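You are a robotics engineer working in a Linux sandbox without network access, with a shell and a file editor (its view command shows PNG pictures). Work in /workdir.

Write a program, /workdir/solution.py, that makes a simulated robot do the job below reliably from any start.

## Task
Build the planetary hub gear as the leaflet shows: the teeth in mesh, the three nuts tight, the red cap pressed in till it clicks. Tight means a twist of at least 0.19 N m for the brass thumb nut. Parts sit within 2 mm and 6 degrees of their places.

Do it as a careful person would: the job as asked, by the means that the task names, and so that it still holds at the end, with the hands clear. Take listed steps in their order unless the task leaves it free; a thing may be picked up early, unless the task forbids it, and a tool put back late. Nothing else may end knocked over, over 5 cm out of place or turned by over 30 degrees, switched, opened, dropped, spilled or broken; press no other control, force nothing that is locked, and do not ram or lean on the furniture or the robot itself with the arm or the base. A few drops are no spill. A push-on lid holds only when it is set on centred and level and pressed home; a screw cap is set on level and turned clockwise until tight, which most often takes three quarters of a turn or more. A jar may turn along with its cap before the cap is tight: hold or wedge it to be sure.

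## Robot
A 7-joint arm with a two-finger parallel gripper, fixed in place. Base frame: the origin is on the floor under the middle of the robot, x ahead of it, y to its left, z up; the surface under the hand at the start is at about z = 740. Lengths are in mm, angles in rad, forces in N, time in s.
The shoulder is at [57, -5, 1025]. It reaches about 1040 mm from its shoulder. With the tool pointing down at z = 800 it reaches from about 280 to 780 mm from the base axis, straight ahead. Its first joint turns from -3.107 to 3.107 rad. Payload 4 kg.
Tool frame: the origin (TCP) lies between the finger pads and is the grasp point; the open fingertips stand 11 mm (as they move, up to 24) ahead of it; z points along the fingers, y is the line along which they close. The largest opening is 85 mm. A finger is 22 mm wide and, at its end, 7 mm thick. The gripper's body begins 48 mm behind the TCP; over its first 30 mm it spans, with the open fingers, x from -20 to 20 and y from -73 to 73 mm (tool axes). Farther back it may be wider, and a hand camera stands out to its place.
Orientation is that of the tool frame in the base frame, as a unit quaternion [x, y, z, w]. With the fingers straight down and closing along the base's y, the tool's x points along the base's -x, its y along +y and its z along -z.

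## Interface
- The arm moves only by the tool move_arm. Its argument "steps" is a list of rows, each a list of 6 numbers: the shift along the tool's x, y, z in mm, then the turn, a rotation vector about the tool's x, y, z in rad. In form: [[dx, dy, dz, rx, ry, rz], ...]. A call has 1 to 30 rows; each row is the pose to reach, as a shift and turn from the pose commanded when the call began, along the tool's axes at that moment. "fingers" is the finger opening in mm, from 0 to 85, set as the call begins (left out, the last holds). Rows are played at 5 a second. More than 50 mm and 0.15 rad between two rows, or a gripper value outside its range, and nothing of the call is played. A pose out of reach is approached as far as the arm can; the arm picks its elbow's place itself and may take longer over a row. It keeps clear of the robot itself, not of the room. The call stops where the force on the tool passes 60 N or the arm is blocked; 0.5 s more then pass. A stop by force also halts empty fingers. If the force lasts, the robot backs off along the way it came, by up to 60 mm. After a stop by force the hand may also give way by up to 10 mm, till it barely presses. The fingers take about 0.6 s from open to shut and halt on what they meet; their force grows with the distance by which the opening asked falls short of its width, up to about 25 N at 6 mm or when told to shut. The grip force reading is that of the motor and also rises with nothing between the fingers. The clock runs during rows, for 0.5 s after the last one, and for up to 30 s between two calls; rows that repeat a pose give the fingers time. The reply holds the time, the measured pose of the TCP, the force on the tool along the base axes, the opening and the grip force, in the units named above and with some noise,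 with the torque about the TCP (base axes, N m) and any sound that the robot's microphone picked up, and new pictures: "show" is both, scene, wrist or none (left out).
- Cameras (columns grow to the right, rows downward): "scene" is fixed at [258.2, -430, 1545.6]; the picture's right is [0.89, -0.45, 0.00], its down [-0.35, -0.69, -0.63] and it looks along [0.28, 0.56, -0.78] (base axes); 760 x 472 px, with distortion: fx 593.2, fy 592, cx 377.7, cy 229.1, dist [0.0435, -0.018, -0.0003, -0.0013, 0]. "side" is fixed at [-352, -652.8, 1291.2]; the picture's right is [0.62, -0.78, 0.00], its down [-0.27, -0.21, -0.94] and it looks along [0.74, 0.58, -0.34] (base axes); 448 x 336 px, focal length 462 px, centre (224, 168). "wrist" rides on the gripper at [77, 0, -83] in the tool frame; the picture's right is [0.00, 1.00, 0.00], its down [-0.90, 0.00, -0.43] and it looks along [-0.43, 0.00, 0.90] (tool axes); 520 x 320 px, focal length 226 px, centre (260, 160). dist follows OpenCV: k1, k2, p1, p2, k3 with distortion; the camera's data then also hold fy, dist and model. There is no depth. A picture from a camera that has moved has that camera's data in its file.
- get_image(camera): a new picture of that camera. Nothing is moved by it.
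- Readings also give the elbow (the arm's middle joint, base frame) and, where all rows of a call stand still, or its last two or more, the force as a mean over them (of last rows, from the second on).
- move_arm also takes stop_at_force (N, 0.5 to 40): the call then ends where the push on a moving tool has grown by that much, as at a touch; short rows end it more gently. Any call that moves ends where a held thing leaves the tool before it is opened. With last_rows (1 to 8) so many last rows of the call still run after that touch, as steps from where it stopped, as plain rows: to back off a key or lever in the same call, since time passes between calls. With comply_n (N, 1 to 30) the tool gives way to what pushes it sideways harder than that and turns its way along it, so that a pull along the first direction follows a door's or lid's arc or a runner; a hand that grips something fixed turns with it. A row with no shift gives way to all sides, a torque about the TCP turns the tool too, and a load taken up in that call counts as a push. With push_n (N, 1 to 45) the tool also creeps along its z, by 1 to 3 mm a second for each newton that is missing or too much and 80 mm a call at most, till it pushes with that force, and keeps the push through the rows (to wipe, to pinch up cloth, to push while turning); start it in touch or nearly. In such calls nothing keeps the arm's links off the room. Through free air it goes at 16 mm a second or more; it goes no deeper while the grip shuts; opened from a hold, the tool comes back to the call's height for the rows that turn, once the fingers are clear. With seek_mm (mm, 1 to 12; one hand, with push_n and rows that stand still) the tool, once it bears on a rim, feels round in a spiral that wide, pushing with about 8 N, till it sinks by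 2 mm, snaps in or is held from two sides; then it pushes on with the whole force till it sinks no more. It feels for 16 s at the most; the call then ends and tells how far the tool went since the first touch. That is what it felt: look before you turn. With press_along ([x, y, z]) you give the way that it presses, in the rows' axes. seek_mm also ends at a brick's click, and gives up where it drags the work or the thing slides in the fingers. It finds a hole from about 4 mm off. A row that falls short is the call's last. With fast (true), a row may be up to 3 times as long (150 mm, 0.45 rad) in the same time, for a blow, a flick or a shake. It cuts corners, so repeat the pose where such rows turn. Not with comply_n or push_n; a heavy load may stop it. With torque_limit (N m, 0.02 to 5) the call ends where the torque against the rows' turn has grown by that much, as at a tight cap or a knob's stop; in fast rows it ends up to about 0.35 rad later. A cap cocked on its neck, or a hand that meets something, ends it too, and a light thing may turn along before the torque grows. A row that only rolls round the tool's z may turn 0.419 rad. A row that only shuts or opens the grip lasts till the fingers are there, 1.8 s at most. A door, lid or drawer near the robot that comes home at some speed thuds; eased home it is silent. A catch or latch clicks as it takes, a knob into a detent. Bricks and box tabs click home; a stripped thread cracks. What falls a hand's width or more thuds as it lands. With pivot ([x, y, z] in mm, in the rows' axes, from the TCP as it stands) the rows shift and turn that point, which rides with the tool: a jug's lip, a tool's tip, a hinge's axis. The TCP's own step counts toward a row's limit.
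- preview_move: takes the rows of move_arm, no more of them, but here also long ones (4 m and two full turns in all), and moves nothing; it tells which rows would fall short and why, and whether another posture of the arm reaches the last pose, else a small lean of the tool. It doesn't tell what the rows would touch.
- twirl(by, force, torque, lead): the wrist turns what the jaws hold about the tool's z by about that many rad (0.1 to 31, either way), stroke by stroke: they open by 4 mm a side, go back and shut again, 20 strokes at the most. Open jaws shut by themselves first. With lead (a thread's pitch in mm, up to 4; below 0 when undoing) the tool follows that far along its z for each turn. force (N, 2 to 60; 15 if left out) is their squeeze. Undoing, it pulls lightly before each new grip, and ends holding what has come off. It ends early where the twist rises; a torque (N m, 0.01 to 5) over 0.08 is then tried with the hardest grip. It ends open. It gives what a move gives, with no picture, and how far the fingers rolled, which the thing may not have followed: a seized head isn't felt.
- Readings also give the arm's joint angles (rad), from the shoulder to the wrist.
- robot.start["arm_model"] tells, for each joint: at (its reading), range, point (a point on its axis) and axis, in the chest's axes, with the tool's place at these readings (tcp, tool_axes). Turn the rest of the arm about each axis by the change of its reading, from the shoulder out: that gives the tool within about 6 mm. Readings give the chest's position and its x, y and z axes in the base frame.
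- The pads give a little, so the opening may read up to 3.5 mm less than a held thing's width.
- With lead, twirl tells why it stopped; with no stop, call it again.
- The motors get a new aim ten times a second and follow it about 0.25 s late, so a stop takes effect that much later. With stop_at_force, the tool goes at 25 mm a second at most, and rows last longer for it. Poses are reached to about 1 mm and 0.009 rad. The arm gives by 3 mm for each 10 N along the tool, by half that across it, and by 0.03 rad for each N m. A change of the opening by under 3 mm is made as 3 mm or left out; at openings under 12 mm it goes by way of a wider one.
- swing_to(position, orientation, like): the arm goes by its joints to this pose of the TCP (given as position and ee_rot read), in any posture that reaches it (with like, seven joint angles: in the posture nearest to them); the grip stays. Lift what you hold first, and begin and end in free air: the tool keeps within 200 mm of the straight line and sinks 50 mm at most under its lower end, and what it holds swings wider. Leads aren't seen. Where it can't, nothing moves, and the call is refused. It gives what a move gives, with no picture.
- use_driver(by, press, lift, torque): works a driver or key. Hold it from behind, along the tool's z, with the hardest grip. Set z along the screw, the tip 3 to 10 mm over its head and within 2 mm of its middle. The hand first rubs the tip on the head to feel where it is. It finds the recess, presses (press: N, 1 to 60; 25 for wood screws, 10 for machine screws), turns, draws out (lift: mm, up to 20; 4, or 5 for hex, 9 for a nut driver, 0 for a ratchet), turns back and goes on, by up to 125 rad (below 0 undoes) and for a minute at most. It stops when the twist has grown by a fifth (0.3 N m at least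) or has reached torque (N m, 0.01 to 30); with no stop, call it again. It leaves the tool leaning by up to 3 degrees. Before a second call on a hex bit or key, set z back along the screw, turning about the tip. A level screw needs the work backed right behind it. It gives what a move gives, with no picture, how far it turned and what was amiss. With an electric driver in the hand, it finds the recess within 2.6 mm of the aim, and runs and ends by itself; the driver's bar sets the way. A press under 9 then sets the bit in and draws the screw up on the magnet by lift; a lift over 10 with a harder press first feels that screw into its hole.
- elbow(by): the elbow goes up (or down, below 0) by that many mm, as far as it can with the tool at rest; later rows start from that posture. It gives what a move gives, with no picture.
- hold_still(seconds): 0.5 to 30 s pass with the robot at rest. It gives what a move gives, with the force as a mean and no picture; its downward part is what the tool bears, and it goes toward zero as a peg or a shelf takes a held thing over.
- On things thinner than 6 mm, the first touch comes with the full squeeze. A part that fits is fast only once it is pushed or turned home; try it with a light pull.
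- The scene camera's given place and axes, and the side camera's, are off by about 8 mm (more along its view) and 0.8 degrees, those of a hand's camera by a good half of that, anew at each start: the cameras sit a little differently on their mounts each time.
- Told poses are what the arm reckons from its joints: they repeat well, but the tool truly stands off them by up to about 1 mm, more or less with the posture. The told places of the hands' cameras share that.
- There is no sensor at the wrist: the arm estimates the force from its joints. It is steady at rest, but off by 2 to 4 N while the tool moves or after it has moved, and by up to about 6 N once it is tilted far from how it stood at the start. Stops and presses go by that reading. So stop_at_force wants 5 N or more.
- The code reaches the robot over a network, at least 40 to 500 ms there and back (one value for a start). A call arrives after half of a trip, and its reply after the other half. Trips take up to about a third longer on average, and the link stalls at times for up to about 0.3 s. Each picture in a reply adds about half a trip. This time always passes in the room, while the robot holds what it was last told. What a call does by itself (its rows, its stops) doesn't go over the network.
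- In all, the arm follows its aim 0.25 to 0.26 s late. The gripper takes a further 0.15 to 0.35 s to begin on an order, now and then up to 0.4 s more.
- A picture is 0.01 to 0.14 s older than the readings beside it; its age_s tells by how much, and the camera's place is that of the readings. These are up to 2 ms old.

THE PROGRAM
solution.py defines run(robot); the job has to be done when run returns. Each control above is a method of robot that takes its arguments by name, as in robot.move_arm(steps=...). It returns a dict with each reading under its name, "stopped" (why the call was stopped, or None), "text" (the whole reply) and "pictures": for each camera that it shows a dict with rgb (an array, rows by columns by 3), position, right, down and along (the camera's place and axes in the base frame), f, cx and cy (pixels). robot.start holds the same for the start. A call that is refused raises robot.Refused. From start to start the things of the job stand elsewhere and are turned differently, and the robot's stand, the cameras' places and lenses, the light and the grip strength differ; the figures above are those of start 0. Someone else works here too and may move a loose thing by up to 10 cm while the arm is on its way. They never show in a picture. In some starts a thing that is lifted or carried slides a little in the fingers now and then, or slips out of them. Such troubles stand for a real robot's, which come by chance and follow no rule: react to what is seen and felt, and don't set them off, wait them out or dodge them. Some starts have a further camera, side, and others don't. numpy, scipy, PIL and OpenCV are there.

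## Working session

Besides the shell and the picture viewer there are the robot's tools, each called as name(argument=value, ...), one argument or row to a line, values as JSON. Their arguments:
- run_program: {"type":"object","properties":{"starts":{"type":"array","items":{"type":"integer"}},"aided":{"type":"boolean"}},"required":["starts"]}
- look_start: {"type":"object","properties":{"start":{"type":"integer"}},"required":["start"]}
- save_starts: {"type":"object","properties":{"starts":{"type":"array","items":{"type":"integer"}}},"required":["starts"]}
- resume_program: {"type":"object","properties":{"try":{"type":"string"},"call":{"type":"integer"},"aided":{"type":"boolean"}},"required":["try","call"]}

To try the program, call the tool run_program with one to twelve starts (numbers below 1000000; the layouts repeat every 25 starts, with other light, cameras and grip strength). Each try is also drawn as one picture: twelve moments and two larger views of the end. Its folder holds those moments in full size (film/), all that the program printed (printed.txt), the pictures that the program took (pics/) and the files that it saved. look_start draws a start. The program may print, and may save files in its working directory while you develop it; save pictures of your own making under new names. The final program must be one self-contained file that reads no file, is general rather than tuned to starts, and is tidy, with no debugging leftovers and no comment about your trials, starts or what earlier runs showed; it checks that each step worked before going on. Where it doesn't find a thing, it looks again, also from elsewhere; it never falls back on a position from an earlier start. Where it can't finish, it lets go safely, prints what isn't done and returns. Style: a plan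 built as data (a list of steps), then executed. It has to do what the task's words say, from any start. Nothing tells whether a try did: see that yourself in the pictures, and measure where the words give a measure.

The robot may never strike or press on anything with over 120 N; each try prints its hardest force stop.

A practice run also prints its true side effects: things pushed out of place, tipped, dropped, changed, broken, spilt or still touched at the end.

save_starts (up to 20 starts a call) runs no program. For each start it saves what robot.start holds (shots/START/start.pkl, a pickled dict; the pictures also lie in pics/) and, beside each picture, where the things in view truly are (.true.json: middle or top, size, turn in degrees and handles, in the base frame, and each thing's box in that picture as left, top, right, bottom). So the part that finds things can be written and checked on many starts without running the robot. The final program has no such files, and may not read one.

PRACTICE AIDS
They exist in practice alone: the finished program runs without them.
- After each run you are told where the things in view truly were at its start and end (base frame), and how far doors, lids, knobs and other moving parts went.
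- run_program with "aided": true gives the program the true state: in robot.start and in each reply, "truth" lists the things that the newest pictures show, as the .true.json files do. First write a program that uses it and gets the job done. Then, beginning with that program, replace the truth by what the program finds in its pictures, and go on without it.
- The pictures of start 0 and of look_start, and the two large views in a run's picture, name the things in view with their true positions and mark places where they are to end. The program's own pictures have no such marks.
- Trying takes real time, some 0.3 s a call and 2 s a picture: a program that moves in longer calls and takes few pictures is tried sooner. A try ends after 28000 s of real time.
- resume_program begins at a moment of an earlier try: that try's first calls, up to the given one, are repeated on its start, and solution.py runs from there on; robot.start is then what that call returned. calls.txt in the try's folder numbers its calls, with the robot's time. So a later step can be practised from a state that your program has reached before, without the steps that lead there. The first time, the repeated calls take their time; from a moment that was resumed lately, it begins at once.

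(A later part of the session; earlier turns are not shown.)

```bash
cd /workdir && wc -l src/*.py && cat src/g_job.py
```

```text
    57 src/a_head.py
    90 src/b_outline.py
   291 src/b_see.py
   215 src/c_arm.py
   128 src/d_parts.py
   152 src/e_scene.py
   467 src/f_hand.py
   497 src/g_job.py
    63 src/z_dev.py
  1960 total
# ---------------------------------------------------------------- the job

# Views of the carrier: turn from its heading, height of the fingertips, and distances aside and back from it.
CALIBRATION = [(0, 66, 0, 40), (0, 100, 60, 30), (0, 100, -60, 30),
               (1.6, 66, 0, 30), (1.6, 140, 0, 10), (-1.6, 140, 0, 10), (-1.6, 66, 0, 30)]
UPRIGHT_REACH = 703.0       # from the shoulder, for work on the build


def hole_pattern(view, xy, floor):
    """The bare carrier's rough pose from its three dark holes."""
    steps = np.arange(-24.0, 24.1, 1.0)
    tries = np.stack(np.meshgrid(xy[0] + steps, xy[1] + steps, np.arange(0, THIRD, 0.035)), -1).reshape(-1, 3)
    xs, ys = (c + np.arange(-70.0, 70.1) for c in xy)
    plan = view.from_above([view.layer("grey")], floor + FLOOR_Z, xs, ys)[0]
    dark = cv2.GaussianBlur(cv2.morphologyEx(plan, cv2.MORPH_BLACKHAT, np.ones((13, 13))), (0, 0), 2)
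    depth = np.min([map_coordinates(dark, (tries[:, :2] - xy + 70).T + polar(HOLE_CIRCLE, tries[:, 2] + k * THIRD), order=1)
                    for k in range(3)], 0)
    if depth.max() < 25:
        raise Trouble("the carrier's holes do not show")
    return tries[depth.argmax()]


def fit_mount(views, poses, mount, floor):
    """The camera's mount and the carrier's pose that best explain some views, and the misfit that is left."""
    rims = HOLES + [DECK]

    def costs(x):
        """The unknowns are the mount, the carrier's pose, and how much holes and deck seem swollen."""
        out = [x[:3] * 0.05, x[3:6] * 60, x[9:] * 0.1]
        for view, found in zip(views, edges):
            view.remount(x)
            out += [(rim_misses(view, rim, pixels, x[6:9], floor) - x[9 + (rim is DECK)]) * (0.5 if rim is DECK else 1)
                    for rim, pixels in zip(rims, found)]
        return np.concatenate(out)

    edges = [[edge_pixels(view, hole, coarse_fit(view, [hole], pose, floor, 5.0), floor, 1.6)[0] for hole in HOLES]
             for view, pose in zip(views, poses)]
    state = np.r_[mount, poses[0], 0, 0]
    for width in (2.0, 1.3, 1.3):
        state = least_squares(costs, state, loss="soft_l1", f_scale=0.15, x_scale=[1, 1, 1, .01, .01, .01, 1, 1, .02, 1, 1]).x
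        misfit = np.median(abs(costs(state)))
        edges = [[edge_pixels(view, rim, state[6:9], floor, width)[0] for rim in rims] for view in views]
    return state[:6], state[6:9], misfit


class Job(Handler):
    """The steps of the leaflet."""

    def __init__(self, robot):
        super().__init__(robot)
        self.carrier_lost = False

    # ------------------------------------------------------------ the carrier and the camera

    def calibrate(self, xy):
        """Finds how the camera truly sits on the hand, and the bench's height, from views of the carrier."""
        heading, views, poses = bearing(xy), [], []
        for turn, tips, aside, back in CALIBRATION:
            self.travel(self.eye_pose(xy + polar(aside, heading + np.pi / 2), heading + turn, 0.0, tips, back))
            views.append(self.arm.look())
            poses.append(hole_pattern(views[-1], xy, self.floor))
            poses[-1][2] = poses[0][2] + wrap(poses[-1][2] - poses[0][2], THIRD)
            xy = poses[0][:2]
        if np.ptp(poses, 0)[2] > 0.25:
            raise Trouble("the views of the carrier do not agree")
        floor = self.floor + self.touch(np.mean(poses[3:], 0)[:2], heading, POST_Z, above=12) - POST_Z
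        if abs(floor - self.floor) > 5:
            raise Trouble("the carrier's post was not felt")
        mount, carrier, misfit = fit_mount(views, poses, self.arm.mount, floor)
        trace("calib", mount.round(3), carrier.round(3), round(floor, 2), round(misfit, 3), np.ptp(poses, 0).round(2))
        if misfit > 0.25 or norm(mount[:3]) > 30:
            raise Trouble("the views of the carrier do not agree")
        self.arm.mount, self.carrier, self.floor = mount, carrier, floor

    def carrier_rims(self, built):
        """The edges that show the carrier's pose with some parts on it."""
        pins = thrice(raised(PIN.rims[0], PIN.seat), HOLE_CIRCLE, 0.0)
        nuts = thrice(raised(NUT.rims[1], NUT.seat), STUD_CIRCLE, THIRD / 2)
        rims = [pins[k] if ("pin", k) in built else HOLES[k] for k in range(3)]
        rims += [nuts[k] if ("nut", k) in built else STUDS[k] for k in range(3)]
        return rims + [POST] * (("cap", 0) not in built) + [DECK] * (("ring", 0) not in built)

    def look_at_build(self, xy, yaw, back=55.0, just_placed=()):
        """Takes a picture of the build and brings the carrier's pose up to date.

        A part that has just left the fingers may hide the carrier; otherwise the carrier has to show.
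        """
        arm, lean = self.arm, self.held.grip.set_lean if self.held else 0.0
        pose = Pose(np.r_[xy - polar(back * max(0.4, 1 - lean), yaw), self.cruise_height()], yaw, lean)
        self.travel(pose.drawn_back(reach=self.held.thing.kind.reach if self.held else WRIST_REACH))
        view = arm.look()
        if self.held:
            self.check_hold()
            kind, (middle, base) = self.held.thing.kind, self.held_place(arm.pose)
            view.hide_cylinder(middle, kind.radius + 3, self.floor + base, self.floor + base + kind.height)
        for reach in (3.0, 9.0):
            pose, share = fit_rims(view, self.carrier_rims([*self.built, *just_placed]), self.carrier, self.floor, reach, 0.01)
            trace("carrier", (pose - self.carrier).round(3), round(share, 2))
            if share > 0.38:
                self.carrier = pose
                return view
        if just_placed:
            return view
        self.carrier_lost = True
        raise Trouble("the carrier is not where it was")

    def find_carrier_again(self):
        """Looks for the build within a hand's width of where it was."""
        rims = [DECK] if ("ring", 0) not in self.built else [raised(rim, RING.seat) for rim in RING.rims]
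        pose, yaw = self.carrier, bearing(self.carrier)
        for tips, back, reach in ((190, -10, 110.0), (110, 30, 16.0)):
            self.travel(self.eye_pose(pose[:2], yaw, 0.2 * (tips > 150), tips, back), fingers=0)
            view = self.arm.look()
            pose = fit_rims(view, rims, coarse_fit(view, rims, pose, self.floor, reach), self.floor, 8.0)[0]
        pose, share = fit_turned(view, self.carrier_rims(self.built), pose, self.floor)
        trace("refound", pose.round(2), round(share, 2))
        if share < 0.4:
            raise Trouble("the carrier was not found again")
        self.move_carrier(pose)
        self.carrier_lost = False
        self.draw_carrier_in()

    def move_carrier(self, pose):
        self.mark(self.carrier[:2], CARRIER.radius + 10, True)
        self.mark(pose[:2], CARRIER.radius + 5, False)
        self.carrier, self.build_pictures = pose, {}

    def draw_carrier_in(self):
        """Slides the carrier by its post a little towards the robot if the hand cannot stand upright over all of it."""
        arm, xy = self.arm, self.carrier[:2]
        excess = max(norm(stud.centre(self.carrier) - SHOULDER[:2]) for stud in STUDS) - UPRIGHT_REACH
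        if excess <= 2 or ("planet", 0) in self.built:
            return
        length, others = min(excess + 3, 45), np.vstack([self.leaflet, self.solids()[len(self.build_solids()):]])
        shifts = [-polar(min(length / np.cos(turn), 47), bearing(xy) + turn) for turn in (0, 0.3, -0.3, 0.6, -0.6)]
        shift = max(shifts, key=lambda s: (norm(others[:, :2] - xy - s) - others[:, 2] - CARRIER.radius).min(initial=15))
        yaw = self.work_yaw(xy, CARRIER.grip_z, 20, np.arctan2(shift[1], shift[0]) + np.pi / 2, np.pi)
        grip = Pose(np.r_[xy, self.floor + CARRIER.grip_z + tip_length(CARRIER.width)], yaw)
        self.travel(grip.shifted(25 * UP).drawn_back(), fingers=20)
        arm.go(grip.shifted(20 * UP))
        arm.feel(grip.place[2], 8.0, 4.0)
        arm.stay(fingers=0)
        arm.send(arm.pose.way_to(grip.shifted(np.r_[shift, 0]), 2.0))
        trace("dragged", shift.round(1), (arm.place - grip.place).round(1), arm.reply["contact_force"], arm.gap)
        self.move_carrier(np.r_[arm.place[:2], self.carrier[2]])
        arm.stay(fingers=22)
        self.travel(self.eye_pose(self.carrier[:2], bearing(xy), 0, 66, 40))
        view, rims = arm.look(), self.carrier_rims(self.built)
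        self.carrier = fit_turned(view, rims, fit_rims(view, rims[6:], self.carrier, self.floor, 4.0)[0], self.floor)[0]
        trace("carrier at", self.carrier.round(2))

    # ------------------------------------------------------------ putting in

    def work_yaw(self, xy, height, gap=0.0, angle=0.0, period=0.2):
        """Of the yaws `angle` plus periods, the one that gives the hand room and reach and is nearest to straight out.

        `height` is that of the held part or, with an empty hand, that of the fingertips.
        """
        heading, obstacles = bearing(xy), self.obstacles(over=height)
        reach = self.held.thing.kind.reach if self.held else WRIST_REACH
        gap += self.held.grip.width if self.held else 0
        steady = 5.0 if self.held and self.held.thing.needs_pinch() else 0.0

        def rating(yaw):
            pose = self.hold_pose(xy, height, yaw) if self.held else Pose(np.r_[xy, self.floor + height + tip_length(gap)], yaw)
            room = clearance([pose, pose.shifted(40 * UP)], gap, obstacles)
            cost = abs(yaw - heading) + steady * abs(yaw - self.arm.pose.yaw) + 99 * (not pose.in_reach(reach))
            return min(room, 6) + 2 * min(room, 1.5) - cost

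        turns = wrap(angle - heading, period) + period * np.arange(-12, 13)
        return max(heading + turns[abs(turns) < 2.5], key=rating)

    def lower_in(self, xy, yaw, enter, seat, slack=1.5):
        """Takes the held part from above the height `enter`, where it meets the build, down to `seat`."""
        arm, kind = self.arm, self.held.thing.kind
        home = self.hold_pose(xy, seat, yaw)
        self.travel(home.shifted((enter + 11 - seat) * UP))
        for attempt in range(5):
            arm.feel(home.place[2] - 1.5, 7.0)
            self.check_hold()
            height = self.held_place(arm.pose.at_height(arm.place[2]))[1]
            trace("lowered", self.held.thing.name, round(height - seat, 2), (arm.place - home.place)[:2].round(2), arm.reply["contact_force"])
            if height < seat + slack:
                return
            if attempt == 4 or height > enter + 3:
                break
            if kind in (PLANET, SUN) and height < enter - 6 and attempt > 0:
                arm.roll(np.pi / kind.teeth * attempt * (-1) ** attempt, step=0.03, push_n=5)
                arm.ease_off(5)
            else:
                arm.seek(10, 2.5 + attempt)
        raise Trouble(f"the {self.held.thing.name} does not go home")

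    def seen_in_place(self, name, index):
        kind, yaw = KINDS[name], self.arm.pose.yaw
        for back in (25, 55, 0):
            view = self.look_at_build(self.seat(name, index), yaw, back, [(name, index)])
            seat, base = self.seat(name, index), self.floor + kind.seat
            pose, share = kind.fit(view, seat, base, 3.0)
            trace("seat", name, index, (pose[:2] - seat).round(2), round(share, 2), round(kind.phase(view, pose, base)[1], 2))
            if share > 0.4 and norm(pose[:2] - seat) < 2.0 and kind.phase(view, pose, base)[1] > 0.55:
                return True
        return False

    def felt_in_place(self, name, index):
        """Whether the top of the ring, at three places, or of a pin is at its height."""
        top, spots = KINDS[name].seat + KINDS[name].height, [self.seat(name, index)]
        if name == "ring":
            spots = [spots[0] + polar(57, bearing(self.carrier) + np.pi + k * THIRD) for k in range(3)]
        return all(abs(self.touch(xy, self.work_yaw(xy, top), top, above=6) - top) < 1.2 for xy in spots)

    def in_place(self, thing, index):
        """Checks whether a part that left the fingers sits in its place, and then counts it as built."""
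        name = thing.name
        if self.seen_in_place(name, index) and (name not in ("ring", "pin") or self.felt_in_place(name, index)):
            self.count_as_built(thing, index)
        return (name, index) in self.built

    def confirm(self, thing, index):
        if not self.in_place(thing, index):
            raise Trouble(f"the {thing.name} does not sit in its place")

    def left_near(self, name, index):
        """The part, if any, that left the fingers near its place."""
        return next((t for t in self.things if t.name == name and t.axis is None and norm(t.xy - self.seat(name, index)) < 60), None)

    def fell_home(self, name, index):
        """Whether a part that only has to drop in has come to sit in its place."""
        thing = name not in ("carrier", "nut", "cap") and self.left_near(name, index)
        return thing and self.in_place(thing, index)

    def count_as_built(self, thing, index):
        self.things.remove(thing)
        self.built.append((thing.name, index))

    # ------------------------------------------------------------ the steps

    def place_carrier(self, _):
        self.carrier, self.things, self.stands = None, [], []
        views = self.survey()
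        self.take_stock(views, ["carrier"])
        if not self.things:
            raise Trouble("the carrier was not found")
        xy = max(self.things, key=lambda t: t.score).xy
        self.things = []
        self.calibrate(xy)
        for view in views:
            view.remount(self.arm.mount)
        self.hide_build(views)
        self.map_bench(views)
        self.take_stock(views, self.wanted_names())
        self.draw_carrier_in()

    def fit_ring(self, _):
        self.pick("ring")
        yaw = self.work_yaw(self.seat("ring"), RING.seat, 6)
        self.look_at_build(self.seat("ring"), yaw, 75)
        self.lower_in(self.seat("ring"), yaw, FLOOR_Z + 4, RING.seat, 2.5)      # the inner finger lands on the carrier first
        self.confirm(self.let_go(RING.seat), 0)

    def fit_pin(self, index):
        self.pick("pin")
        yaw = self.work_yaw(self.seat("pin", index), PIN.seat, 6)
        self.look_at_build(self.seat("pin", index), yaw)
        self.lower_in(self.seat("pin", index), yaw, FLOOR_Z, PIN.seat, 3.0)
        self.confirm(self.let_go(PIN.seat), index)

    def fit_washer(self, index):
        enter = PIN.seat + PIN.height if index < 3 else POST_Z
        self.pick("washer")
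        yaw = self.work_yaw(self.seat("washer", index), enter - 10, 4, self.arm.pose.yaw)
        self.look_at_build(self.seat("washer", index), yaw)
        self.lower_in(self.seat("washer", index), yaw, enter + 1, enter - 10, 3.0)
        self.confirm(self.let_go(WASHER.seat, 4), index)

    def fit_planet(self, index):
        self.pick("planet")
        yaw = self.work_yaw(self.seat("planet", index), PLANET.seat, 6)
        view = self.look_at_build(self.seat("planet", index), yaw, 45)
        out, (phase, clear) = self.carrier[2] + index * THIRD, RING.phase(view, self.carrier, self.floor + RING.seat)
        tooth = out + (wrap(phase - out, 2 * np.pi / RING.teeth) * RING.teeth + np.pi) / PLANET.teeth
        trace("ringphase", np.degrees(phase).round(2), round(clear, 2))
        yaw += wrap(tooth - self.held.turn - yaw, 2 * np.pi / PLANET.teeth)
        self.lower_in(self.seat("planet", index), yaw, PIN.seat + PIN.height + 1, PLANET.seat)
        self.confirm(self.let_go(PLANET.seat), index)

    def sun_tooth(self, view):
        """The angle at which a tooth of the sun meshes with the planets, and how far each of them wants it from there."""
        teeth, weights = [], []
        for k in range(3):
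            out, (phase, clear) = self.carrier[2] + k * THIRD, PLANET.phase(view, self.seat("planet", k), self.floor + PLANET.seat)
            teeth.append(out + (np.pi - wrap(phase - out - np.pi, 2 * np.pi / PLANET.teeth) * PLANET.teeth) / SUN.teeth)
            weights.append(clear ** 2)
        tooth = np.angle(np.dot(weights, np.exp(1j * SUN.teeth * np.array(teeth)))) / SUN.teeth
        trace("sunphase", np.degrees(tooth).round(1), np.degrees(wrap(np.array(teeth) - tooth, np.pi / 6)).round(1), np.sqrt(weights).round(2))
        return tooth, wrap(np.array(teeth) - tooth, 2 * np.pi / SUN.teeth)

    def line_up_planets(self):
        """Turns planets within their play until all three leave the same gaps for the sun."""
        arm = self.arm
        for _ in range(3):
            _, offsets = self.sun_tooth(self.look_at_build(self.seat("sun"), self.work_yaw(self.seat("sun"), STUD_Z), 30))
            if np.ptp(offsets) < 0.075:
                return
            offsets -= np.median(offsets)
            index = int(abs(offsets).argmax())
            xy, tips = self.seat("planet", index), PLANET.seat + PLANET.grip_z + 1
            grip = Pose(np.r_[xy, self.floor + tips + tip_length(PLANET.width)], self.work_yaw(xy, tips, PLANET.width + 7))
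            self.travel(grip.shifted(16 * UP), fingers=PLANET.width + 7)
            arm.feel(grip.place[2], 8.0, 3.0)
            arm.stay(fingers=PLANET.width - 3)
            arm.roll(offsets[index] * SUN.teeth / PLANET.teeth, step=0.03)
            arm.stay(fingers=PLANET.width + 7)

    def fit_sun(self, _):
        if not any(t.name == "sun" and t.base > 0 for t in self.things):
            self.line_up_planets()
        self.pick("sun")
        yaw = self.work_yaw(self.seat("sun"), SUN.seat, 4)
        tooth, _ = self.sun_tooth(self.look_at_build(self.seat("sun"), yaw, 45))
        yaw = self.work_yaw(self.seat("sun"), SUN.seat, 4, tooth - self.held.turn, 2 * np.pi / SUN.teeth)
        self.lower_in(self.seat("sun"), yaw, POST_Z + 3, SUN.seat)
        self.confirm(self.let_go(SUN.seat, 4), 0)

    def fit_cover(self, _):
        self.pick("cover")
        yaw = self.work_yaw(self.seat("cover"), STUD_Z, 6, self.carrier[2] - self.held.turn, THIRD)
        self.look_at_build(self.seat("cover"), yaw, 85)
        yaw += wrap(self.carrier[2] - self.held.turn - yaw, THIRD)
        self.lower_in(self.seat("cover"), yaw, STUD_Z, COVER.seat, 2.0)
        self.confirm(self.let_go(COVER.seat), 0)

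    def stroke_range(self, xy):
        """The lowest and highest yaw between which the hand can roll over a stud."""
        runs = [[]]
        for yaw in bearing(xy) + np.linspace(-2.5, 2.5, 26):
            if clearance([Pose(np.r_[xy, self.floor + NUT_TIPS + 24], yaw)], 32, self.leaflet) > 0:
                runs[-1].append(yaw)
            else:
                runs.append([])
        widest = max(runs, key=len)
        if len(widest) < 5:
            raise Trouble("there is no room to turn the nut")
        return widest[0], widest[-1]

    def start_nut(self, index):
        """Sets a nut on its stud and turns it until a light pull no longer lifts it."""
        arm = self.arm
        self.pick("nut")
        low, high = self.stroke_range(self.seat("nut", index))
        yaw = np.clip(bearing(self.seat("nut", index)), min(low + 2.5, high), high)
        self.look_at_build(self.seat("nut", index), yaw)
        self.lower_in(self.seat("nut", index), yaw, STUD_Z, STUD_Z - 2.5, 1.7)
        for _ in range(3):
            arm.send([arm.pose.shifted(-1.3 * UP)])
            arm.roll(low - arm.pose.yaw)
            resting = arm.place[2]
            caught = arm.feel(resting + 5, 6.0, 1.0)
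            trace("pull", caught, round(arm.place[2] - resting, 2), arm.reply["contact_force"])
            self.check_hold()
            if caught:
                self.count_as_built(self.let_go(STUD_Z - 2, 7), index)
                return
            arm.roll(high - low)
            arm.feel(resting - 4, 6.0, 1.0)
        raise Trouble("the nut does not take on its thread")

    def nut_slack(self, index):
        """How far a nut stands above the height at which it bears on the cover."""
        xy, top = self.seat("nut", index), NUT.seat + NUT.height
        slack = self.touch(xy, self.work_yaw(xy, top, 8), top, 8, 10) - top
        trace("nutslack", round(slack, 2))
        if slack < -2:
            raise Trouble("the nut is not on its stud")
        return slack

    def turn_nut(self, index, angle, opening, step):
        """Turns the fingers clockwise on a nut, stroke by stroke, by an angle or until it twice holds against them."""
        arm, xy, wide = self.arm, self.seat("nut", index), NUT.width + 7
        low, high = self.stroke_range(xy)
        first = np.clip(bearing(xy) + angle / 2, min(low + angle, high), high)
        self.travel(Pose(np.r_[xy, self.floor + NUT_TIPS + tip_length(NUT.width) + 16], first), fingers=wide)
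        if arm.feel(arm.pose.place[2] - 16, 9.0, 4.0) and arm.pose.tips(wide) > self.floor + NUT_TIPS + 3:
            raise Trouble("the fingers do not get round the nut")
        stops = 0
        while angle > 0.2 and stops < 2:
            stopped = arm.roll(-min(angle, first - low), step, 3, fingers=opening, torque_limit=NUT_TWIST)
            trace("stroke", stopped, round(first - arm.pose.yaw, 2), arm.gap, arm.reply["gripper_force"], arm.reply["ft_torque"][2], arm.reply["contact_force"])
            angle, stops = angle - max(first - arm.pose.yaw, 0.1), (stops + 1) * stopped
            arm.roll(first - arm.pose.yaw if angle > 0.2 and stops < 2 else 0.0, wait=3, fingers=wide)

    def tighten_nut(self, index):
        """Runs a nut down until a further turn brings it no lower, and ends with a slow stroke in the hardest grip."""
        self.look_at_build(self.seat("nut", index), self.work_yaw(self.seat("nut", index), NUT_TIPS), 25)
        slack = self.nut_slack(index)
        for _ in range(4):
            self.turn_nut(index, 2 * np.pi * max(slack / NUT_LEAD, 1.0), NUT.width - 3.5, 0.41)
            before, slack = slack, self.nut_slack(index)
            if slack < 1.5 and before - slack < 0.5 * NUT_LEAD:
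                self.turn_nut(index, 1.2, 0.0, 0.045)
                return
        raise Trouble("the nut does not come down on the cover")

    def fit_cap(self, _):
        arm, top, cap = self.arm, CAP.seat + CAP.height, self.left_near("cap", 0)
        if not cap or not self.seen_in_place("cap", 0):
            self.pick("cap")
            yaw = self.work_yaw(self.seat("cap"), CAP.seat, 3.5)
            self.look_at_build(self.seat("cap"), yaw)
            arm.sounds = []
            self.lower_in(self.seat("cap"), yaw, 62, CAP.seat, 3.0)
            cap = self.let_go(CAP.seat, 3.5)
        self.touch(self.seat("cap"), arm.pose.yaw, top, above=6)
        trace("captop", round(arm.place[2] - self.floor - 24.1, 2), arm.sounds)
        for force in (16, 28, 40):
            arm.feel(self.floor + top + tip_length(0) - 5 - GIVE * force, force, 1.0)
            trace("press", force, round(arm.place[2] - self.floor - 24.1, 2), arm.sounds)
            if any("snap" in sound or "click" in sound for sound in arm.sounds):
                self.confirm(cap, 0)
                return
        raise Trouble("the cap does not click home")

    # ------------------------------------------------------------ before and after

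    def recover(self):
        """Gets back to a state from which a step can begin."""
        self.lift(20)
        self.empty_hand()
        if self.carrier_lost:
            self.find_carrier_again()

    def withdraw(self):
        """Lets go of everything and takes the hand clear."""
        arm = self.arm
        for attempt in range(4):
            try:
                if attempt == 2 and self.held:
                    arm.feel(self.hold_pose(np.zeros(2), 0.0, 0.0).place[2], step=4.0)
                    self.let_go(0.0)
                self.lift(20)
                self.empty_hand()
                arm.stay(fingers=max(arm.gap, 20))
                arm.go(arm.pose.at_height(max(arm.place[2], self.cruise_height() + 20)).drawn_back())
                arm.go(arm.pose.shifted(60 * UP).drawn_back(480))
                return
            except (Trouble, arm.robot.Refused) as trouble:
                print(f"Withdrawing: {trouble}")


@dataclass
class Step:
    text: str
    part: str
    index: int
    action: Callable


PLAN = [
    Step("find the carrier", "carrier", 0, Job.place_carrier),
    Step("lay the ring gear on the carrier", "ring", 0, Job.fit_ring),
    *[Step(f"stand pin {k + 1} in its hole", "pin", k, Job.fit_pin) for k in range(3)],
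    *[Step(f"slip washer {k + 1} on", "washer", k, Job.fit_washer) for k in range(4)],
    *[Step(f"mesh planet {k + 1} with the ring", "planet", k, Job.fit_planet) for k in range(3)],
    Step("mesh the sun with the planets", "sun", 0, Job.fit_sun),
    Step("put the cover on", "cover", 0, Job.fit_cover),
    *[step for k in range(3) for step in (Step(f"start nut {k + 1} on its stud", "nut", k, Job.start_nut),
                                          Step(f"tighten nut {k + 1}", "nut", k, Job.tighten_nut))],
    Step("press the cap in", "cap", 0, Job.fit_cap),
]
ATTEMPTS = 16


def perform(job, step):
    """Tries a step until its checks pass; says whether they did."""
    for attempt in range(ATTEMPTS):
        try:
            if attempt:
                job.recover()
            trace("STEP", step.text)
            if not job.fell_home(step.part, step.index):
                step.action(job, step.index)
            return True
        except (Trouble, job.arm.robot.Refused) as trouble:
            trace("TROUBLE", trouble)
            print(f"While trying to {step.text}: {trouble}")
    return False


def run(robot):
    job, steps_left = Job(robot), list(PLAN)
    trace("JOB", job, steps_left)
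    try:
        while steps_left and perform(job, steps_left[0]):
            steps_left.pop(0)
    finally:
        job.withdraw()
        print("Not done: " + "; ".join(step.text for step in steps_left) if steps_left else "The hub gear is built.")
```

```bash
cd /workdir && cat src/f_hand.py
```

```text
# ---------------------------------------------------------------- handling parts

# Survey views: heading from the shoulder, the camera's distance from it, and the tool's lean.
SURVEY = [(0.7, 420, 0.2), (0.2, 400, 0.0), (-0.1, 420, 0.2), (-0.28, 560, 0.44), (0.28, 560, 0.44), (0.8, 560, 0.44),
          (0.7, 650, 0.73), (0.25, 650, 0.73), (-0.2, 650, 0.73)]
# The leans at which the hand works close to the bench; the first and the last are a right angle apart.
LEANS = np.r_[-0.52, -0.25, np.arange(8) * 0.15]


@dataclass
class Grip:
    pose: Pose
    width: float
    set_lean: float     # with which the part is put down or in
    rough: bool = False     # the part may turn in it

    def opening(self):
        return self.width + (5 if self.rough else 9)


@dataclass
class Held:
    """A part in the fingers; `middle` and `axis` are in the tool's axes, and `turn` counts from its yaw."""
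    thing: Thing
    grip: Grip
    middle: np.ndarray
    axis: np.ndarray
    turn: float


class Handler(Scene):
    """Finds loose parts, takes them, carries them and sets them upright."""

    def __init__(self, robot):
        super().__init__()
        self.arm, self.held = Arm(robot), None
        self.doubted, self.failed_grips = [], []
        self.build_pictures = {}        # poses and views, by the number of parts built

    # ------------------------------------------------------------ getting about

    def held_place(self, pose):
        """Where the held part is with the tool at a pose: under its middle, and the height of its lowest point."""
        middle = pose.place + pose.axes() @ self.held.middle
        return middle[:2], middle[2] - self.floor - self.held.thing.kind.depth(pose.axes()[2] @ self.held.axis)

    def hold_pose(self, xy, base, yaw):
        """The tool's pose that puts the held part's middle over a point and its lowest point at a height."""
        pose = Pose(np.zeros(3), yaw, self.held.grip.set_lean)
        now_xy, now_base = self.held_place(pose)
        return pose.shifted(np.r_[xy - now_xy, base - now_base])

    def cruise_height(self):
        """The height of the tool at which the fingers and what they hold pass over everything."""
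        top = self.solids()[:, 3].max(initial=self.floor + STUD_Z) - self.floor + 10
        return max(self.floor + top + 24, self.hold_pose(np.zeros(2), top, 0.0).place[2] if self.held else 0)

    def lifted(self, pose, solids):
        """The pose at the least height at which the hand and its part pass well over what is below."""
        kind, (xy, base) = self.held.thing.kind, self.held_place(pose)
        bodies = np.vstack([pose.hand(self.arm.gap), (*xy, np.hypot(kind.radius, kind.height / 2), self.floor + base)])
        near = norm(bodies[:, None, :2] - solids[:, :2]) < bodies[:, 2:3] + solids[:, 2] + 28
        ground = np.where(near, solids[:, 3], self.floor + 22).max(1, initial=self.floor + 22)
        return pose.shifted(UP * (ground + 10 - bodies[:, 3]).max())

    def begin_high(self, pose):
        """Rises, draws back and swings into the usual posture at a pose high over the near bench."""
        arm = self.arm
        arm.go(arm.pose.at_height(max(arm.place[2], self.cruise_height())).drawn_back())
        arm.go(arm.pose.drawn_back(480).at_height(max(arm.place[2], self.floor + 240)), fingers=20)
        arm.unfold(pose)

    def travel(self, end, **options):
        """Goes to a pose. An empty hand that is to stand upright gets there in the usual posture."""
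        for arrived in (False, True):
            if not self.held and end.lean == 0 and self.arm.wrist_flipped():
                gap, heading = self.arm.gap, bearing(self.arm.place)
                self.begin_high(Pose(np.r_[SHOULDER[:2] + polar(420, heading), self.floor + 260], heading))
                options.setdefault("fingers", gap)
            elif arrived:
                return
            self.cross(end, **options)

    def cross(self, end, **options):
        """Goes up, across and down, drawing back towards the robot where the leaflet is in the way.

        A part is carried over bare bench where that can be, and no higher than needed.
        """
        arm, kind = self.arm, self.held.thing.kind if self.held else None
        reach = kind.reach if kind else WRIST_REACH
        if clearance([end], options.get("fingers", arm.gap), self.leaflet) < -4:
            raise Trouble("the leaflet is in the way")
        z = max(self.cruise_height(), min(arm.pose.place[2], end.place[2]))
        up, over = (p.at_height(max(z, p.place[2])).drawn_back(reach=reach) for p in (arm.pose, end))
        routes = [[up, over]] + [[up, up.drawn_back(r, reach), over.drawn_back(r, reach), over] for r in (620, 520)]
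        step = 45.0 if not kind else 22.0 if kind.heavy else 32.0
        carried = kind and norm(up.place - over.place) > 100
        if carried:
            middle = up.way_to(over, 10.0)
            middle = middle[len(middle) // 2]
            via = self.detour(self.held_place(up)[0], self.held_place(over)[0], kind.radius)
            routes.insert(0, [up, middle.shifted(np.r_[via - self.held_place(middle)[0], 0]), over])
            solids = self.solids()
            routes = [[self.lifted(p, solids).drawn_back(reach=reach) for p in [up, *way_along(route, 0.9 * step)]]
                      for route in routes]
        for route in routes:
            if clearance(way_along(route, 32.0), arm.gap, self.leaflet) >= 12:
                break
        else:
            route = max(routes, key=lambda r: round(clearance(way_along(r, 32.0), arm.gap, self.leaflet)))
        if carried:
            arm.go(*route, step=step, eased=False)
            route = []
        elif options.get("fingers", 99) < arm.gap - 3 and up.place[2] > arm.place[2] + 15:
            arm.go(route.pop(0))
        route = [arm.pose, *route, end]
        legs = [b for a, b in zip(route, route[1:]) if norm(a.place - b.place) + abs(a.yaw - b.yaw) + abs(a.lean - b.lean) > 0.01]
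        arm.go(*legs or [end], step=step, **options)
        self.check_hold()

    def check_hold(self):
        if self.held and abs(self.arm.gap - self.held.grip.width) > 4.5:
            raise Trouble(f"the {self.held.thing.name} slipped in the fingers")

    def raised_clear(self, pose, gap, without=None):
        """The pose, raised as far as it takes to have the hand clear of what is known."""
        obstacles = self.obstacles(without)
        for _ in range(8):
            if clearance([pose], gap, obstacles) > 6:
                break
            pose = pose.shifted(8 * UP).drawn_back()
        return pose

    def eye_pose(self, xy, yaw, lean, tips, back=55.0):
        """A pose that has a point of the bench well in view, with the fingertips at least so high."""
        pose = Pose(np.r_[xy - polar(back * np.clip(1 - lean, 0.4, 1), yaw), self.floor + tips + 24], yaw, lean)
        pose = pose.drawn_back()
        while clearance([pose], self.arm.gap, self.leaflet) < 8:
            pose = pose.drawn_back(norm(pose.place[:2] - SHOULDER[:2]) - 10)
        return self.raised_clear(pose, self.arm.gap)

    def look_round(self, xy, tips):
        """Three poses from which a place can be seen, from left to right."""
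        yaw = bearing(xy)
        for lean in LEANS[2:]:
            aim = xy - polar(130 * lean ** 2, yaw)
            if Pose(np.r_[aim, self.floor + 100], yaw, lean).stretch() < 700:
                break
        return [self.eye_pose(aim + polar(aside, yaw + np.pi / 2), yaw, lean, tips, back) for aside, back in ((80, 40), (0, 10), (-80, 40))]

    def picture_from(self, pose):
        self.travel(pose, fingers=0)
        return self.arm.look()

    def touch(self, xy, yaw, height, gap=0.0, above=5.0):
        """Feels with the fingertips for a top near a height, and returns the height that they got to."""
        over = Pose(np.r_[xy, self.floor + height + tip_length(gap) + above], yaw)
        self.travel(over, fingers=gap)
        self.arm.feel(over.place[2] - above - 6, step=1.0)
        trace("touched", round(self.arm.place[2] - tip_length(gap) - self.floor - height, 2))
        return self.arm.place[2] - tip_length(gap) - self.floor

    # ------------------------------------------------------------ finding parts

    def survey(self, twist=0.0):
        """Takes pictures of the whole bench."""
        arm, views = self.arm, []
        for heading, radius, lean in SURVEY:
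            yaw = heading + twist
            pose = Pose(np.r_[SHOULDER[:2] + polar(radius, yaw), self.floor + 330] - attitude(yaw, lean) @ CAMERA, yaw, lean)
            if not views:
                self.begin_high(pose)
            arm.go(pose)
            views.append(arm.look())
        self.hide_build(views)
        self.map_bench(views)
        return views

    def wanted_names(self):
        return list({s.part: None for s in PLAN if s.part != "carrier" and (s.part, s.index) not in self.built})

    def measure(self, thing):
        """Brings the place and turn of a standing part up to date from close by; says whether it is there."""
        kind, base, grip = thing.kind, self.floor + thing.base, self.choose_grip(replace(thing, measured=True), thing).pose
        tips = thing.base + kind.height + (50 if kind.heavy else 20)
        for rise, back, reach in ((0, 40 if kind.heavy else 55, 8.0), (25, 25, 16.0)):
            self.travel(self.eye_pose(thing.xy, grip.yaw, grip.lean, tips + rise, back), fingers=kind.width + 10)
            view = self.arm.look()
            pose, share = kind.fit(view, thing.xy, base, reach + 8 * kind.heavy)
            pose[2], clear = kind.phase(view, pose, base)
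            if kind is COVER:
                pose, share = fit_turned(view, kind.rims + COVER_HOLES, pose, base)
            trace("measure", thing.name, pose.round(2), (pose[:2] - thing.xy).round(1), round(share, 2), round(clear, 2))
            thing.measured = share >= 0.6 and clear >= 0.4
            if thing.measured:
                thing.xy, thing.turn = pose[:2], pose[2]
                break
        return thing.measured

    def locate(self, thing):
        """Finds how a part lies that is somewhere near its noted place; says whether it is there."""
        kind = thing.kind
        twins = [(*self.seat(name, index), 0.7 * kind.radius + 3, np.inf) for name, index in self.built if name == thing.name]
        solids = np.vstack([self.solids(thing), *twins])
        earlier = self.build_pictures.get(len(self.built))
        if earlier and norm(thing.xy - self.carrier[:2]) < 2 * CARRIER.radius:
            views = [self.picture_from(pose) for pose, _ in earlier]
            colours = [changes(view, before, self.floor + 25) for view, (_, before) in zip(views, earlier)]
            score, middle, axis = fit_outline(views, colours, kind, self.carrier[:2], self.floor, solids)
            trace("CHANGED", thing.name, round(score, 2), (middle - self.floor * UP).round(1), axis.round(2), _keep(self, thing, views, solids, middle, [b for _, b in earlier]))
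            if score > 0.7 and norm(middle[:2] - self.carrier[:2]) < DECK_R:
                thing.settle(middle, axis, self.floor)
                return True
        for second in (False, True):
            near, views = thing.xy, [self.picture_from(pose) for pose in self.look_round(thing.xy, 48 + kind.radius)]
            colours = [colour_layers(view, self.hue)[kind.colour] for view in views]
            self.hide_look_alikes(views, thing.name)
            score, middle, axis = fit_outline(views, colours, kind, near, self.floor, solids)
            trace("LOCATE", thing.name, round(score, 2), near.round(), (middle - self.floor * UP).round(1), axis.round(2), _keep(self, thing, views, solids, middle))
            thing.settle(middle, axis, self.floor)
            if score < 0.56:
                return False
            if score > (0.78 if second else 0.85) and (second or norm(thing.xy - near) < 25):
                return True
        return score > 0.62 and thing.base == 0 and norm(thing.xy - near) < 3       # faint, but twice the same on bare bench

    def inspect(self, thing):
        """Learns enough about a noted part to take it; says whether it is there."""
        if thing.stands() and self.measure(thing):
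            return True
        if thing.laid_out or not self.locate(thing):
            return False
        if thing.stands() and (thing.base == 0 or thing.kind is WASHER):
            self.measure(thing)
        return True

    def doubts(self, thing):
        return sum(name == thing.name and norm(xy - thing.xy) < 15 for name, xy in self.doubted)

    def find(self, name):
        """Goes to a loose part of that kind and looks at it. If it is not as noted, the bench is searched anew."""
        for twist in (None, 0.12, -0.12):
            guesses = []
            if twist is not None:
                views = self.survey(twist)
                self.take_stock(views, self.wanted_names(), name)
                guesses = self.strays(views, name)
            noted = sorted((t for t in self.things if t.name == name), key=lambda t: self.doubts(t) - t.score)
            for thing in [t for t in noted[:1] if self.doubts(t) < 3] if twist is None else noted + guesses:
                self.things = [t for t in self.things if t is not thing] + [thing]
                self.doubted.append((name, thing.xy))
                try:
                    if self.inspect(thing):
                        self.doubted.pop()
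                        return thing
                except Trouble as trouble:
                    print(f"While looking for a {name}: {trouble}")
                    self.lift(20)
                self.things.remove(thing)
        raise Trouble(f"no {name} was found")

    # ------------------------------------------------------------ choosing a grip

    def usual_grips(self, thing, yaw, lean, set_lean):
        """Grips on a part that is more or less upright: by its hub, head or edge, or by the ring's wall."""
        kind, axes = thing.kind, attitude(yaw, lean)
        point = thing.middle(self.floor) + (kind.grip_z - kind.height / 2) * thing.axis
        back = 1 if thing.needs_pinch() else np.interp(lean, [0, 0.3 if kind is WASHER else 0.8], [FINGER_HALF_WIDTH, 1])
        place = point - np.r_[polar(back, yaw), 0] + axes @ [FINGER_HALF_WIDTH, 0, -tip_length(kind.width)]
        walls = [side * RING_WALL_R * axes[:, 1] for side in (1, -1)] if kind is RING else [np.zeros(3)]
        return [Grip(Pose(place + wall - (wall @ thing.axis) * UP, yaw, lean), kind.width, set_lean) for wall in walls]

    def fallen_grip(self, thing, yaw, lean, set_lean):
        """A grip across the widest place of a part, with the fingers off the ground now and when it is put down."""
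        kind, axes, middle = thing.kind, attitude(yaw, lean), thing.middle(self.floor)
        radius, low, high = max(kind.profile)
        tips = middle + (low + high - kind.height) / 2 * thing.axis + 6 * axes[:, 2]
        for up in (UP, axes @ attitude(yaw, set_lean)[2]):
            lowest = up @ (tips - middle) - FINGER_HALF_WIDTH * abs(up @ axes[:, 0])
            tips = tips + up * max(0.0, 0.7 - kind.depth(up @ thing.axis) - lowest)
        return Grip(Pose(tips - tip_length(2 * radius) * axes[:, 2], yaw, lean), 2 * radius, set_lean)

    def rough_grips(self, thing, along):
        """Yields upright grips on whatever of a part stands out between facing sides, to get it out of a tight place."""
        points = thing.surface(self.floor)
        for yaw in along + np.pi / 12 * np.arange(-15, 16):
            axes = attitude(yaw)
            local = (points - np.r_[thing.xy, points[:, 2].max()]) @ axes
            for depth, aside in product((6, 9, 14, 20, 26), (0, -7, 7, -14, 14, -21, 21)):
                between = local[(abs(local[:, 0] - aside) < FINGER_HALF_WIDTH - 2) & (local[:, 2] < depth - 2)]
                if len(between) < 20 or depth > local[:, 2].max() - 0.5:
                    continue
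                low, high = between[:, 1].min(), between[:, 1].max()
                left, right = (between[abs(between[:, 1] - side) < 0.4].mean(0) for side in (low, high))
                below = local[(abs(local[:, 0] - aside) < FINGER_HALF_WIDTH + 1) & (local[:, 2] < depth + 1), 1]
                skew = norm((left - right)[::2]) / (high - low + 1e-6)
                if skew < 0.35 and np.ptp(below) < high - low + 1.5 and high - low > 8:
                    place = np.r_[thing.xy, points[:, 2].max()] + axes @ [aside, (low + high) / 2, depth - tip_length(high - low)]
                    cost = 35 + abs(yaw - bearing(thing.xy)) + 20 * skew + 0.2 * abs(aside) + 20 / depth
                    yield cost, Grip(Pose(place, yaw), high - low, 0.0, rough=True)

    def grips(self, thing):
        """Yields the grips for a part, each with a cost for the handling that it leaves to be done."""
        kind, heading = thing.kind, bearing(self.carrier if thing.needs_pinch() else thing.xy)
        on_rack = kind is WASHER and thing.laid_out     # its ribs leave the edge free only along the rack
        along = self.rack_angle + np.pi / 2 if on_rack else np.arctan2(thing.axis[1], thing.axis[0])
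        yaws = heading + wrap(along - heading, np.pi) + np.pi * np.arange(-1, 2)
        for yaw in yaws if on_rack else np.r_[yaws, heading + 0.26 * np.arange(-9, 10)]:
            askew = abs(thing.axis[:2] @ polar(1, yaw + np.pi / 2))
            tilt = np.arctan2(thing.axis[:2] @ polar(1, yaw), thing.axis[2])
            for lean in LEANS if askew < 0.3 else []:
                cost = abs(yaw - heading) + 5 * abs(lean) + 30 * askew
                if thing.axis[2] > 0.88 or kind.flat:
                    if lean >= 0.1 * thing.needs_pinch():
                        cost += 25 * (lean > 0 and thing.measured and kind is not WASHER) + 15 * (lean < 0.2 and thing.needs_pinch())
                        set_lean = np.clip(lean + tilt, LEANS[0], LEANS[-1])
                        yield from ((cost, grip) for grip in self.usual_grips(thing, yaw, lean, set_lean))
                    continue
                turns = [(0, tilt)] + [(15, wrap(tilt + side)) for side in (np.pi / 2, -np.pi / 2) if abs(tilt) > 2.2]
                more, turn = next(((more, turn) for more, turn in turns if LEANS[0] - 0.2 < lean + turn < LEANS[-1] + 0.2), (30, 0))
                set_lean = np.clip(lean + turn, LEANS[0], LEANS[-1])
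                yield cost + more, self.fallen_grip(thing, yaw, lean, set_lean)
        if not thing.measured and not kind.flat:
            yield from self.rough_grips(thing, yaws[1])

    def choose_grip(self, thing, noted=None):
        """The grip that is easiest, keeps clear of other things and has not failed before."""
        obstacles, reach = self.obstacles(noted or thing, thing.base), thing.kind.reach

        def rating(option):
            cost, grip = option
            pose = grip.pose
            room = clearance([pose, pose.shifted(25 * UP)], grip.opening(), obstacles)
            failed = sum(norm(p.place - pose.place) < 20 and abs(p.yaw - pose.yaw) + abs(p.lean - pose.lean) / 2 < 0.2
                         for p in self.failed_grips)
            return 6 * min(room, 0) + 3 * min(room, 3) + min(room, 12) - cost - 10 * failed

        options = [(cost, g) for cost, g in self.grips(thing) if g.pose.in_reach(reach) and g.pose.shifted(18 * UP).in_reach(reach)]
        if not options:
            self.doubted.append((thing.name, thing.xy))
            raise Trouble(f"the {thing.name} is out of reach")
        return max(options, key=rating)[1]

    # ------------------------------------------------------------ taking and putting down

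    def grasp(self, thing, grip):
        """Closes the fingers on a part and lifts it a little."""
        arm, kind, pose = self.arm, thing.kind, grip.pose
        top = thing.middle(self.floor)[2] + kind.depth(-thing.axis[2])
        above, opening = pose.shifted(UP * (top - pose.tips(grip.width) + 5)), grip.opening() + 3 * kind.heavy
        if thing.measured and (thing.laid_out or thing.base == 0) and abs(pose.yaw - arm.pose.yaw) < 0.3:
            arm.go(above.at_height(max(arm.pose.place[2], above.place[2])).drawn_back(), above)
        else:
            self.travel(above.at_height(self.raised_clear(above, opening, thing).place[2]), fingers=opening)
        pinch = thing.needs_pinch()
        deeper = 4 if pinch or (kind.heavy and not thing.measured) else 0
        touched = arm.feel(pose.place[2] - deeper, 8.0, 1.0 if pinch else 3.0)
        if touched and arm.place[2] > pose.place[2] + (2.5 if thing.measured and not pinch else 6):
            raise Trouble(f"the fingers met something on the way to the {thing.name}")
        if touched and pinch:
            thing.base = arm.pose.tips(grip.width) - self.floor
            arm.send([arm.pose.shifted(-24 * GIVE * UP)])
        arm.stay(fingers=0)
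        middle, axis = arm.axes.T @ (thing.middle(self.floor) - arm.place), arm.axes.T @ thing.axis
        trace("grip", thing.name, middle.round(2), arm.gap, arm.reply["gripper_force"], arm.reply["contact_force"], round(pose.yaw - bearing(thing.xy), 2), round(pose.lean, 2), round(grip.set_lean, 2))
        if grip.rough and arm.gap > 4:
            grip.width = arm.gap
        if abs(arm.gap - grip.width) > 3.2:
            arm.send([arm.pose.at_height(arm.place[2] + 2)], fingers=opening)
            raise Trouble(f"the fingers missed the {thing.name}")
        if not grip.rough:
            middle[1], axis[1] = np.sign(middle[1]) * RING_WALL_R if kind is RING else 0, 0
        self.held = Held(thing, grip, middle, axis / norm(axis), thing.turn - pose.yaw)
        self.things.remove(thing)
        if thing.measured and thing.base == 0:
            self.mark(thing.xy, kind.radius + 15, True)
        if thing.laid_out:
            self.doubted += [(thing.name, thing.xy)] * 2
        self.lift(pose.place[2] + 18 - arm.pose.place[2])
        self.check_hold()

    def lift(self, by):
        """Raises the hand gently. A held part that does not come along is let go."""
        arm = self.arm
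        if arm.feel(arm.pose.place[2] + by, 15.0 + np.clip(arm.reply["contact_force"][2], 0, 25), 5.0) and self.held:
            raise Trouble(f"the {self.let_go(self.held_place(arm.pose)[1]).name} does not come free")

    def pick(self, name):
        """Takes a part so that it can be put in. One that is far off or has fallen is first stood up near by."""
        if KINDS[name].colour == "gleam" and len(self.built) not in self.build_pictures:
            # Steel that has fallen on steel shows only as a change.
            self.build_pictures[len(self.built)] = [(p, self.picture_from(p)) for p in self.look_round(self.carrier[:2], 80)]
        for _ in range(5):
            thing = self.find(name)
            grip = self.choose_grip(thing)
            try:
                self.grasp(thing, grip)
            except Trouble:
                self.failed_grips.append(grip.pose)
                if not self.held:
                    self.doubted.append((name, thing.xy))
                if not self.held and not (thing.laid_out and thing.kind.rest):
                    thing.laid_out, thing.measured, thing.axis = False, False, None
                raise
            if name == "washer" or (thing.measured and grip.pose.lean == 0):
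                return
            self.put_down()
        raise Trouble(f"the {name} does not come to stand")

    def free_place(self):
        """A bare spot and a yaw for putting the held part down, with room for the hand to take it again."""
        held, obstacles = self.held, self.obstacles()
        kind, spots = held.thing.kind, self.easy_spots()
        ratings = np.minimum(self.room(spots) - kind.radius, 50) - 0.02 * norm(spots - self.arm.place[:2])
        fallen = held.thing.axis[2] < 0.88
        options = []
        for k in np.argsort(-ratings)[:12]:
            for yaw in bearing(spots[k]) + np.array([-1.2, 1.2] if fallen else [0, -0.8, 0.8]):
                poses = [self.hold_pose(spots[k], 0.0, yaw)]
                poses += [Pose(np.r_[spots[k], self.floor + 22], yaw, lean) for lean in LEANS[[0, -1]] if fallen]
                room = clearance(poses, held.grip.width + 10, obstacles)
                rating = ratings[k] + 2 * min(room, 12) - 2 * abs(yaw - bearing(spots[k]))
                options.append((rating - 99 * sum(not pose.in_reach(kind.reach) for pose in poses), k, yaw))
        _, k, yaw = max(options)
        return spots[k], yaw

    def put_down(self):
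        """Sets the held part on the bare bench."""
        spot, yaw = self.free_place()
        pose = self.hold_pose(spot, 0.0, yaw)
        upright = pose.axes()[2] @ self.held.axis > 0.95 and not self.held.grip.rough
        self.travel(pose.shifted((30 if self.held.grip.rough else 14) * UP))
        self.arm.feel(pose.place[2] - 6)
        self.check_hold()
        trace("put down", self.held.thing.name, spot, round(self.arm.place[2] - pose.place[2], 1), round(yaw - bearing(spot), 2), round(pose.lean, 2), upright)
        thing = self.let_go(0.0)
        self.mark(spot, thing.kind.radius + 5, False)
        if upright and abs(self.arm.pose.lean - pose.lean) < 0.1:
            thing.axis = UP

    def let_go(self, base, margin=6.0):
        """Opens the fingers and lifts them. The part is noted as loose, lying in a way not yet known."""
        arm, held = self.arm, self.held
        thing = Thing(held.thing.name, self.held_place(arm.pose)[0], base, axis=None)
        arm.stay(fingers=held.grip.width + margin)
        self.things.append(thing)
        self.held = None
        arm.go(arm.pose.shifted(24 * UP).drawn_back(), step=10.0)
        return thing

    def empty_hand(self):
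        """Puts down what the fingers still hold, or notes where a part that slipped out may lie."""
        arm, held = self.arm, self.held
        if not held:
            return
        arm.stay(fingers=0)
        if arm.gap > 1.2:
            held.grip.width = arm.gap
            self.put_down()
            return
        xy = self.held_place(arm.pose)[0]
        xy += (held.thing.xy - xy) * min(1.0, 20 / (norm(held.thing.xy - xy) + 1e-6))
        under = [top - self.floor for *place, radius, top in self.solids() if norm(xy - place) < radius + 30]
        self.things.append(Thing(held.thing.name, xy, max(under, default=0.0), axis=None))
        self.held = None
```

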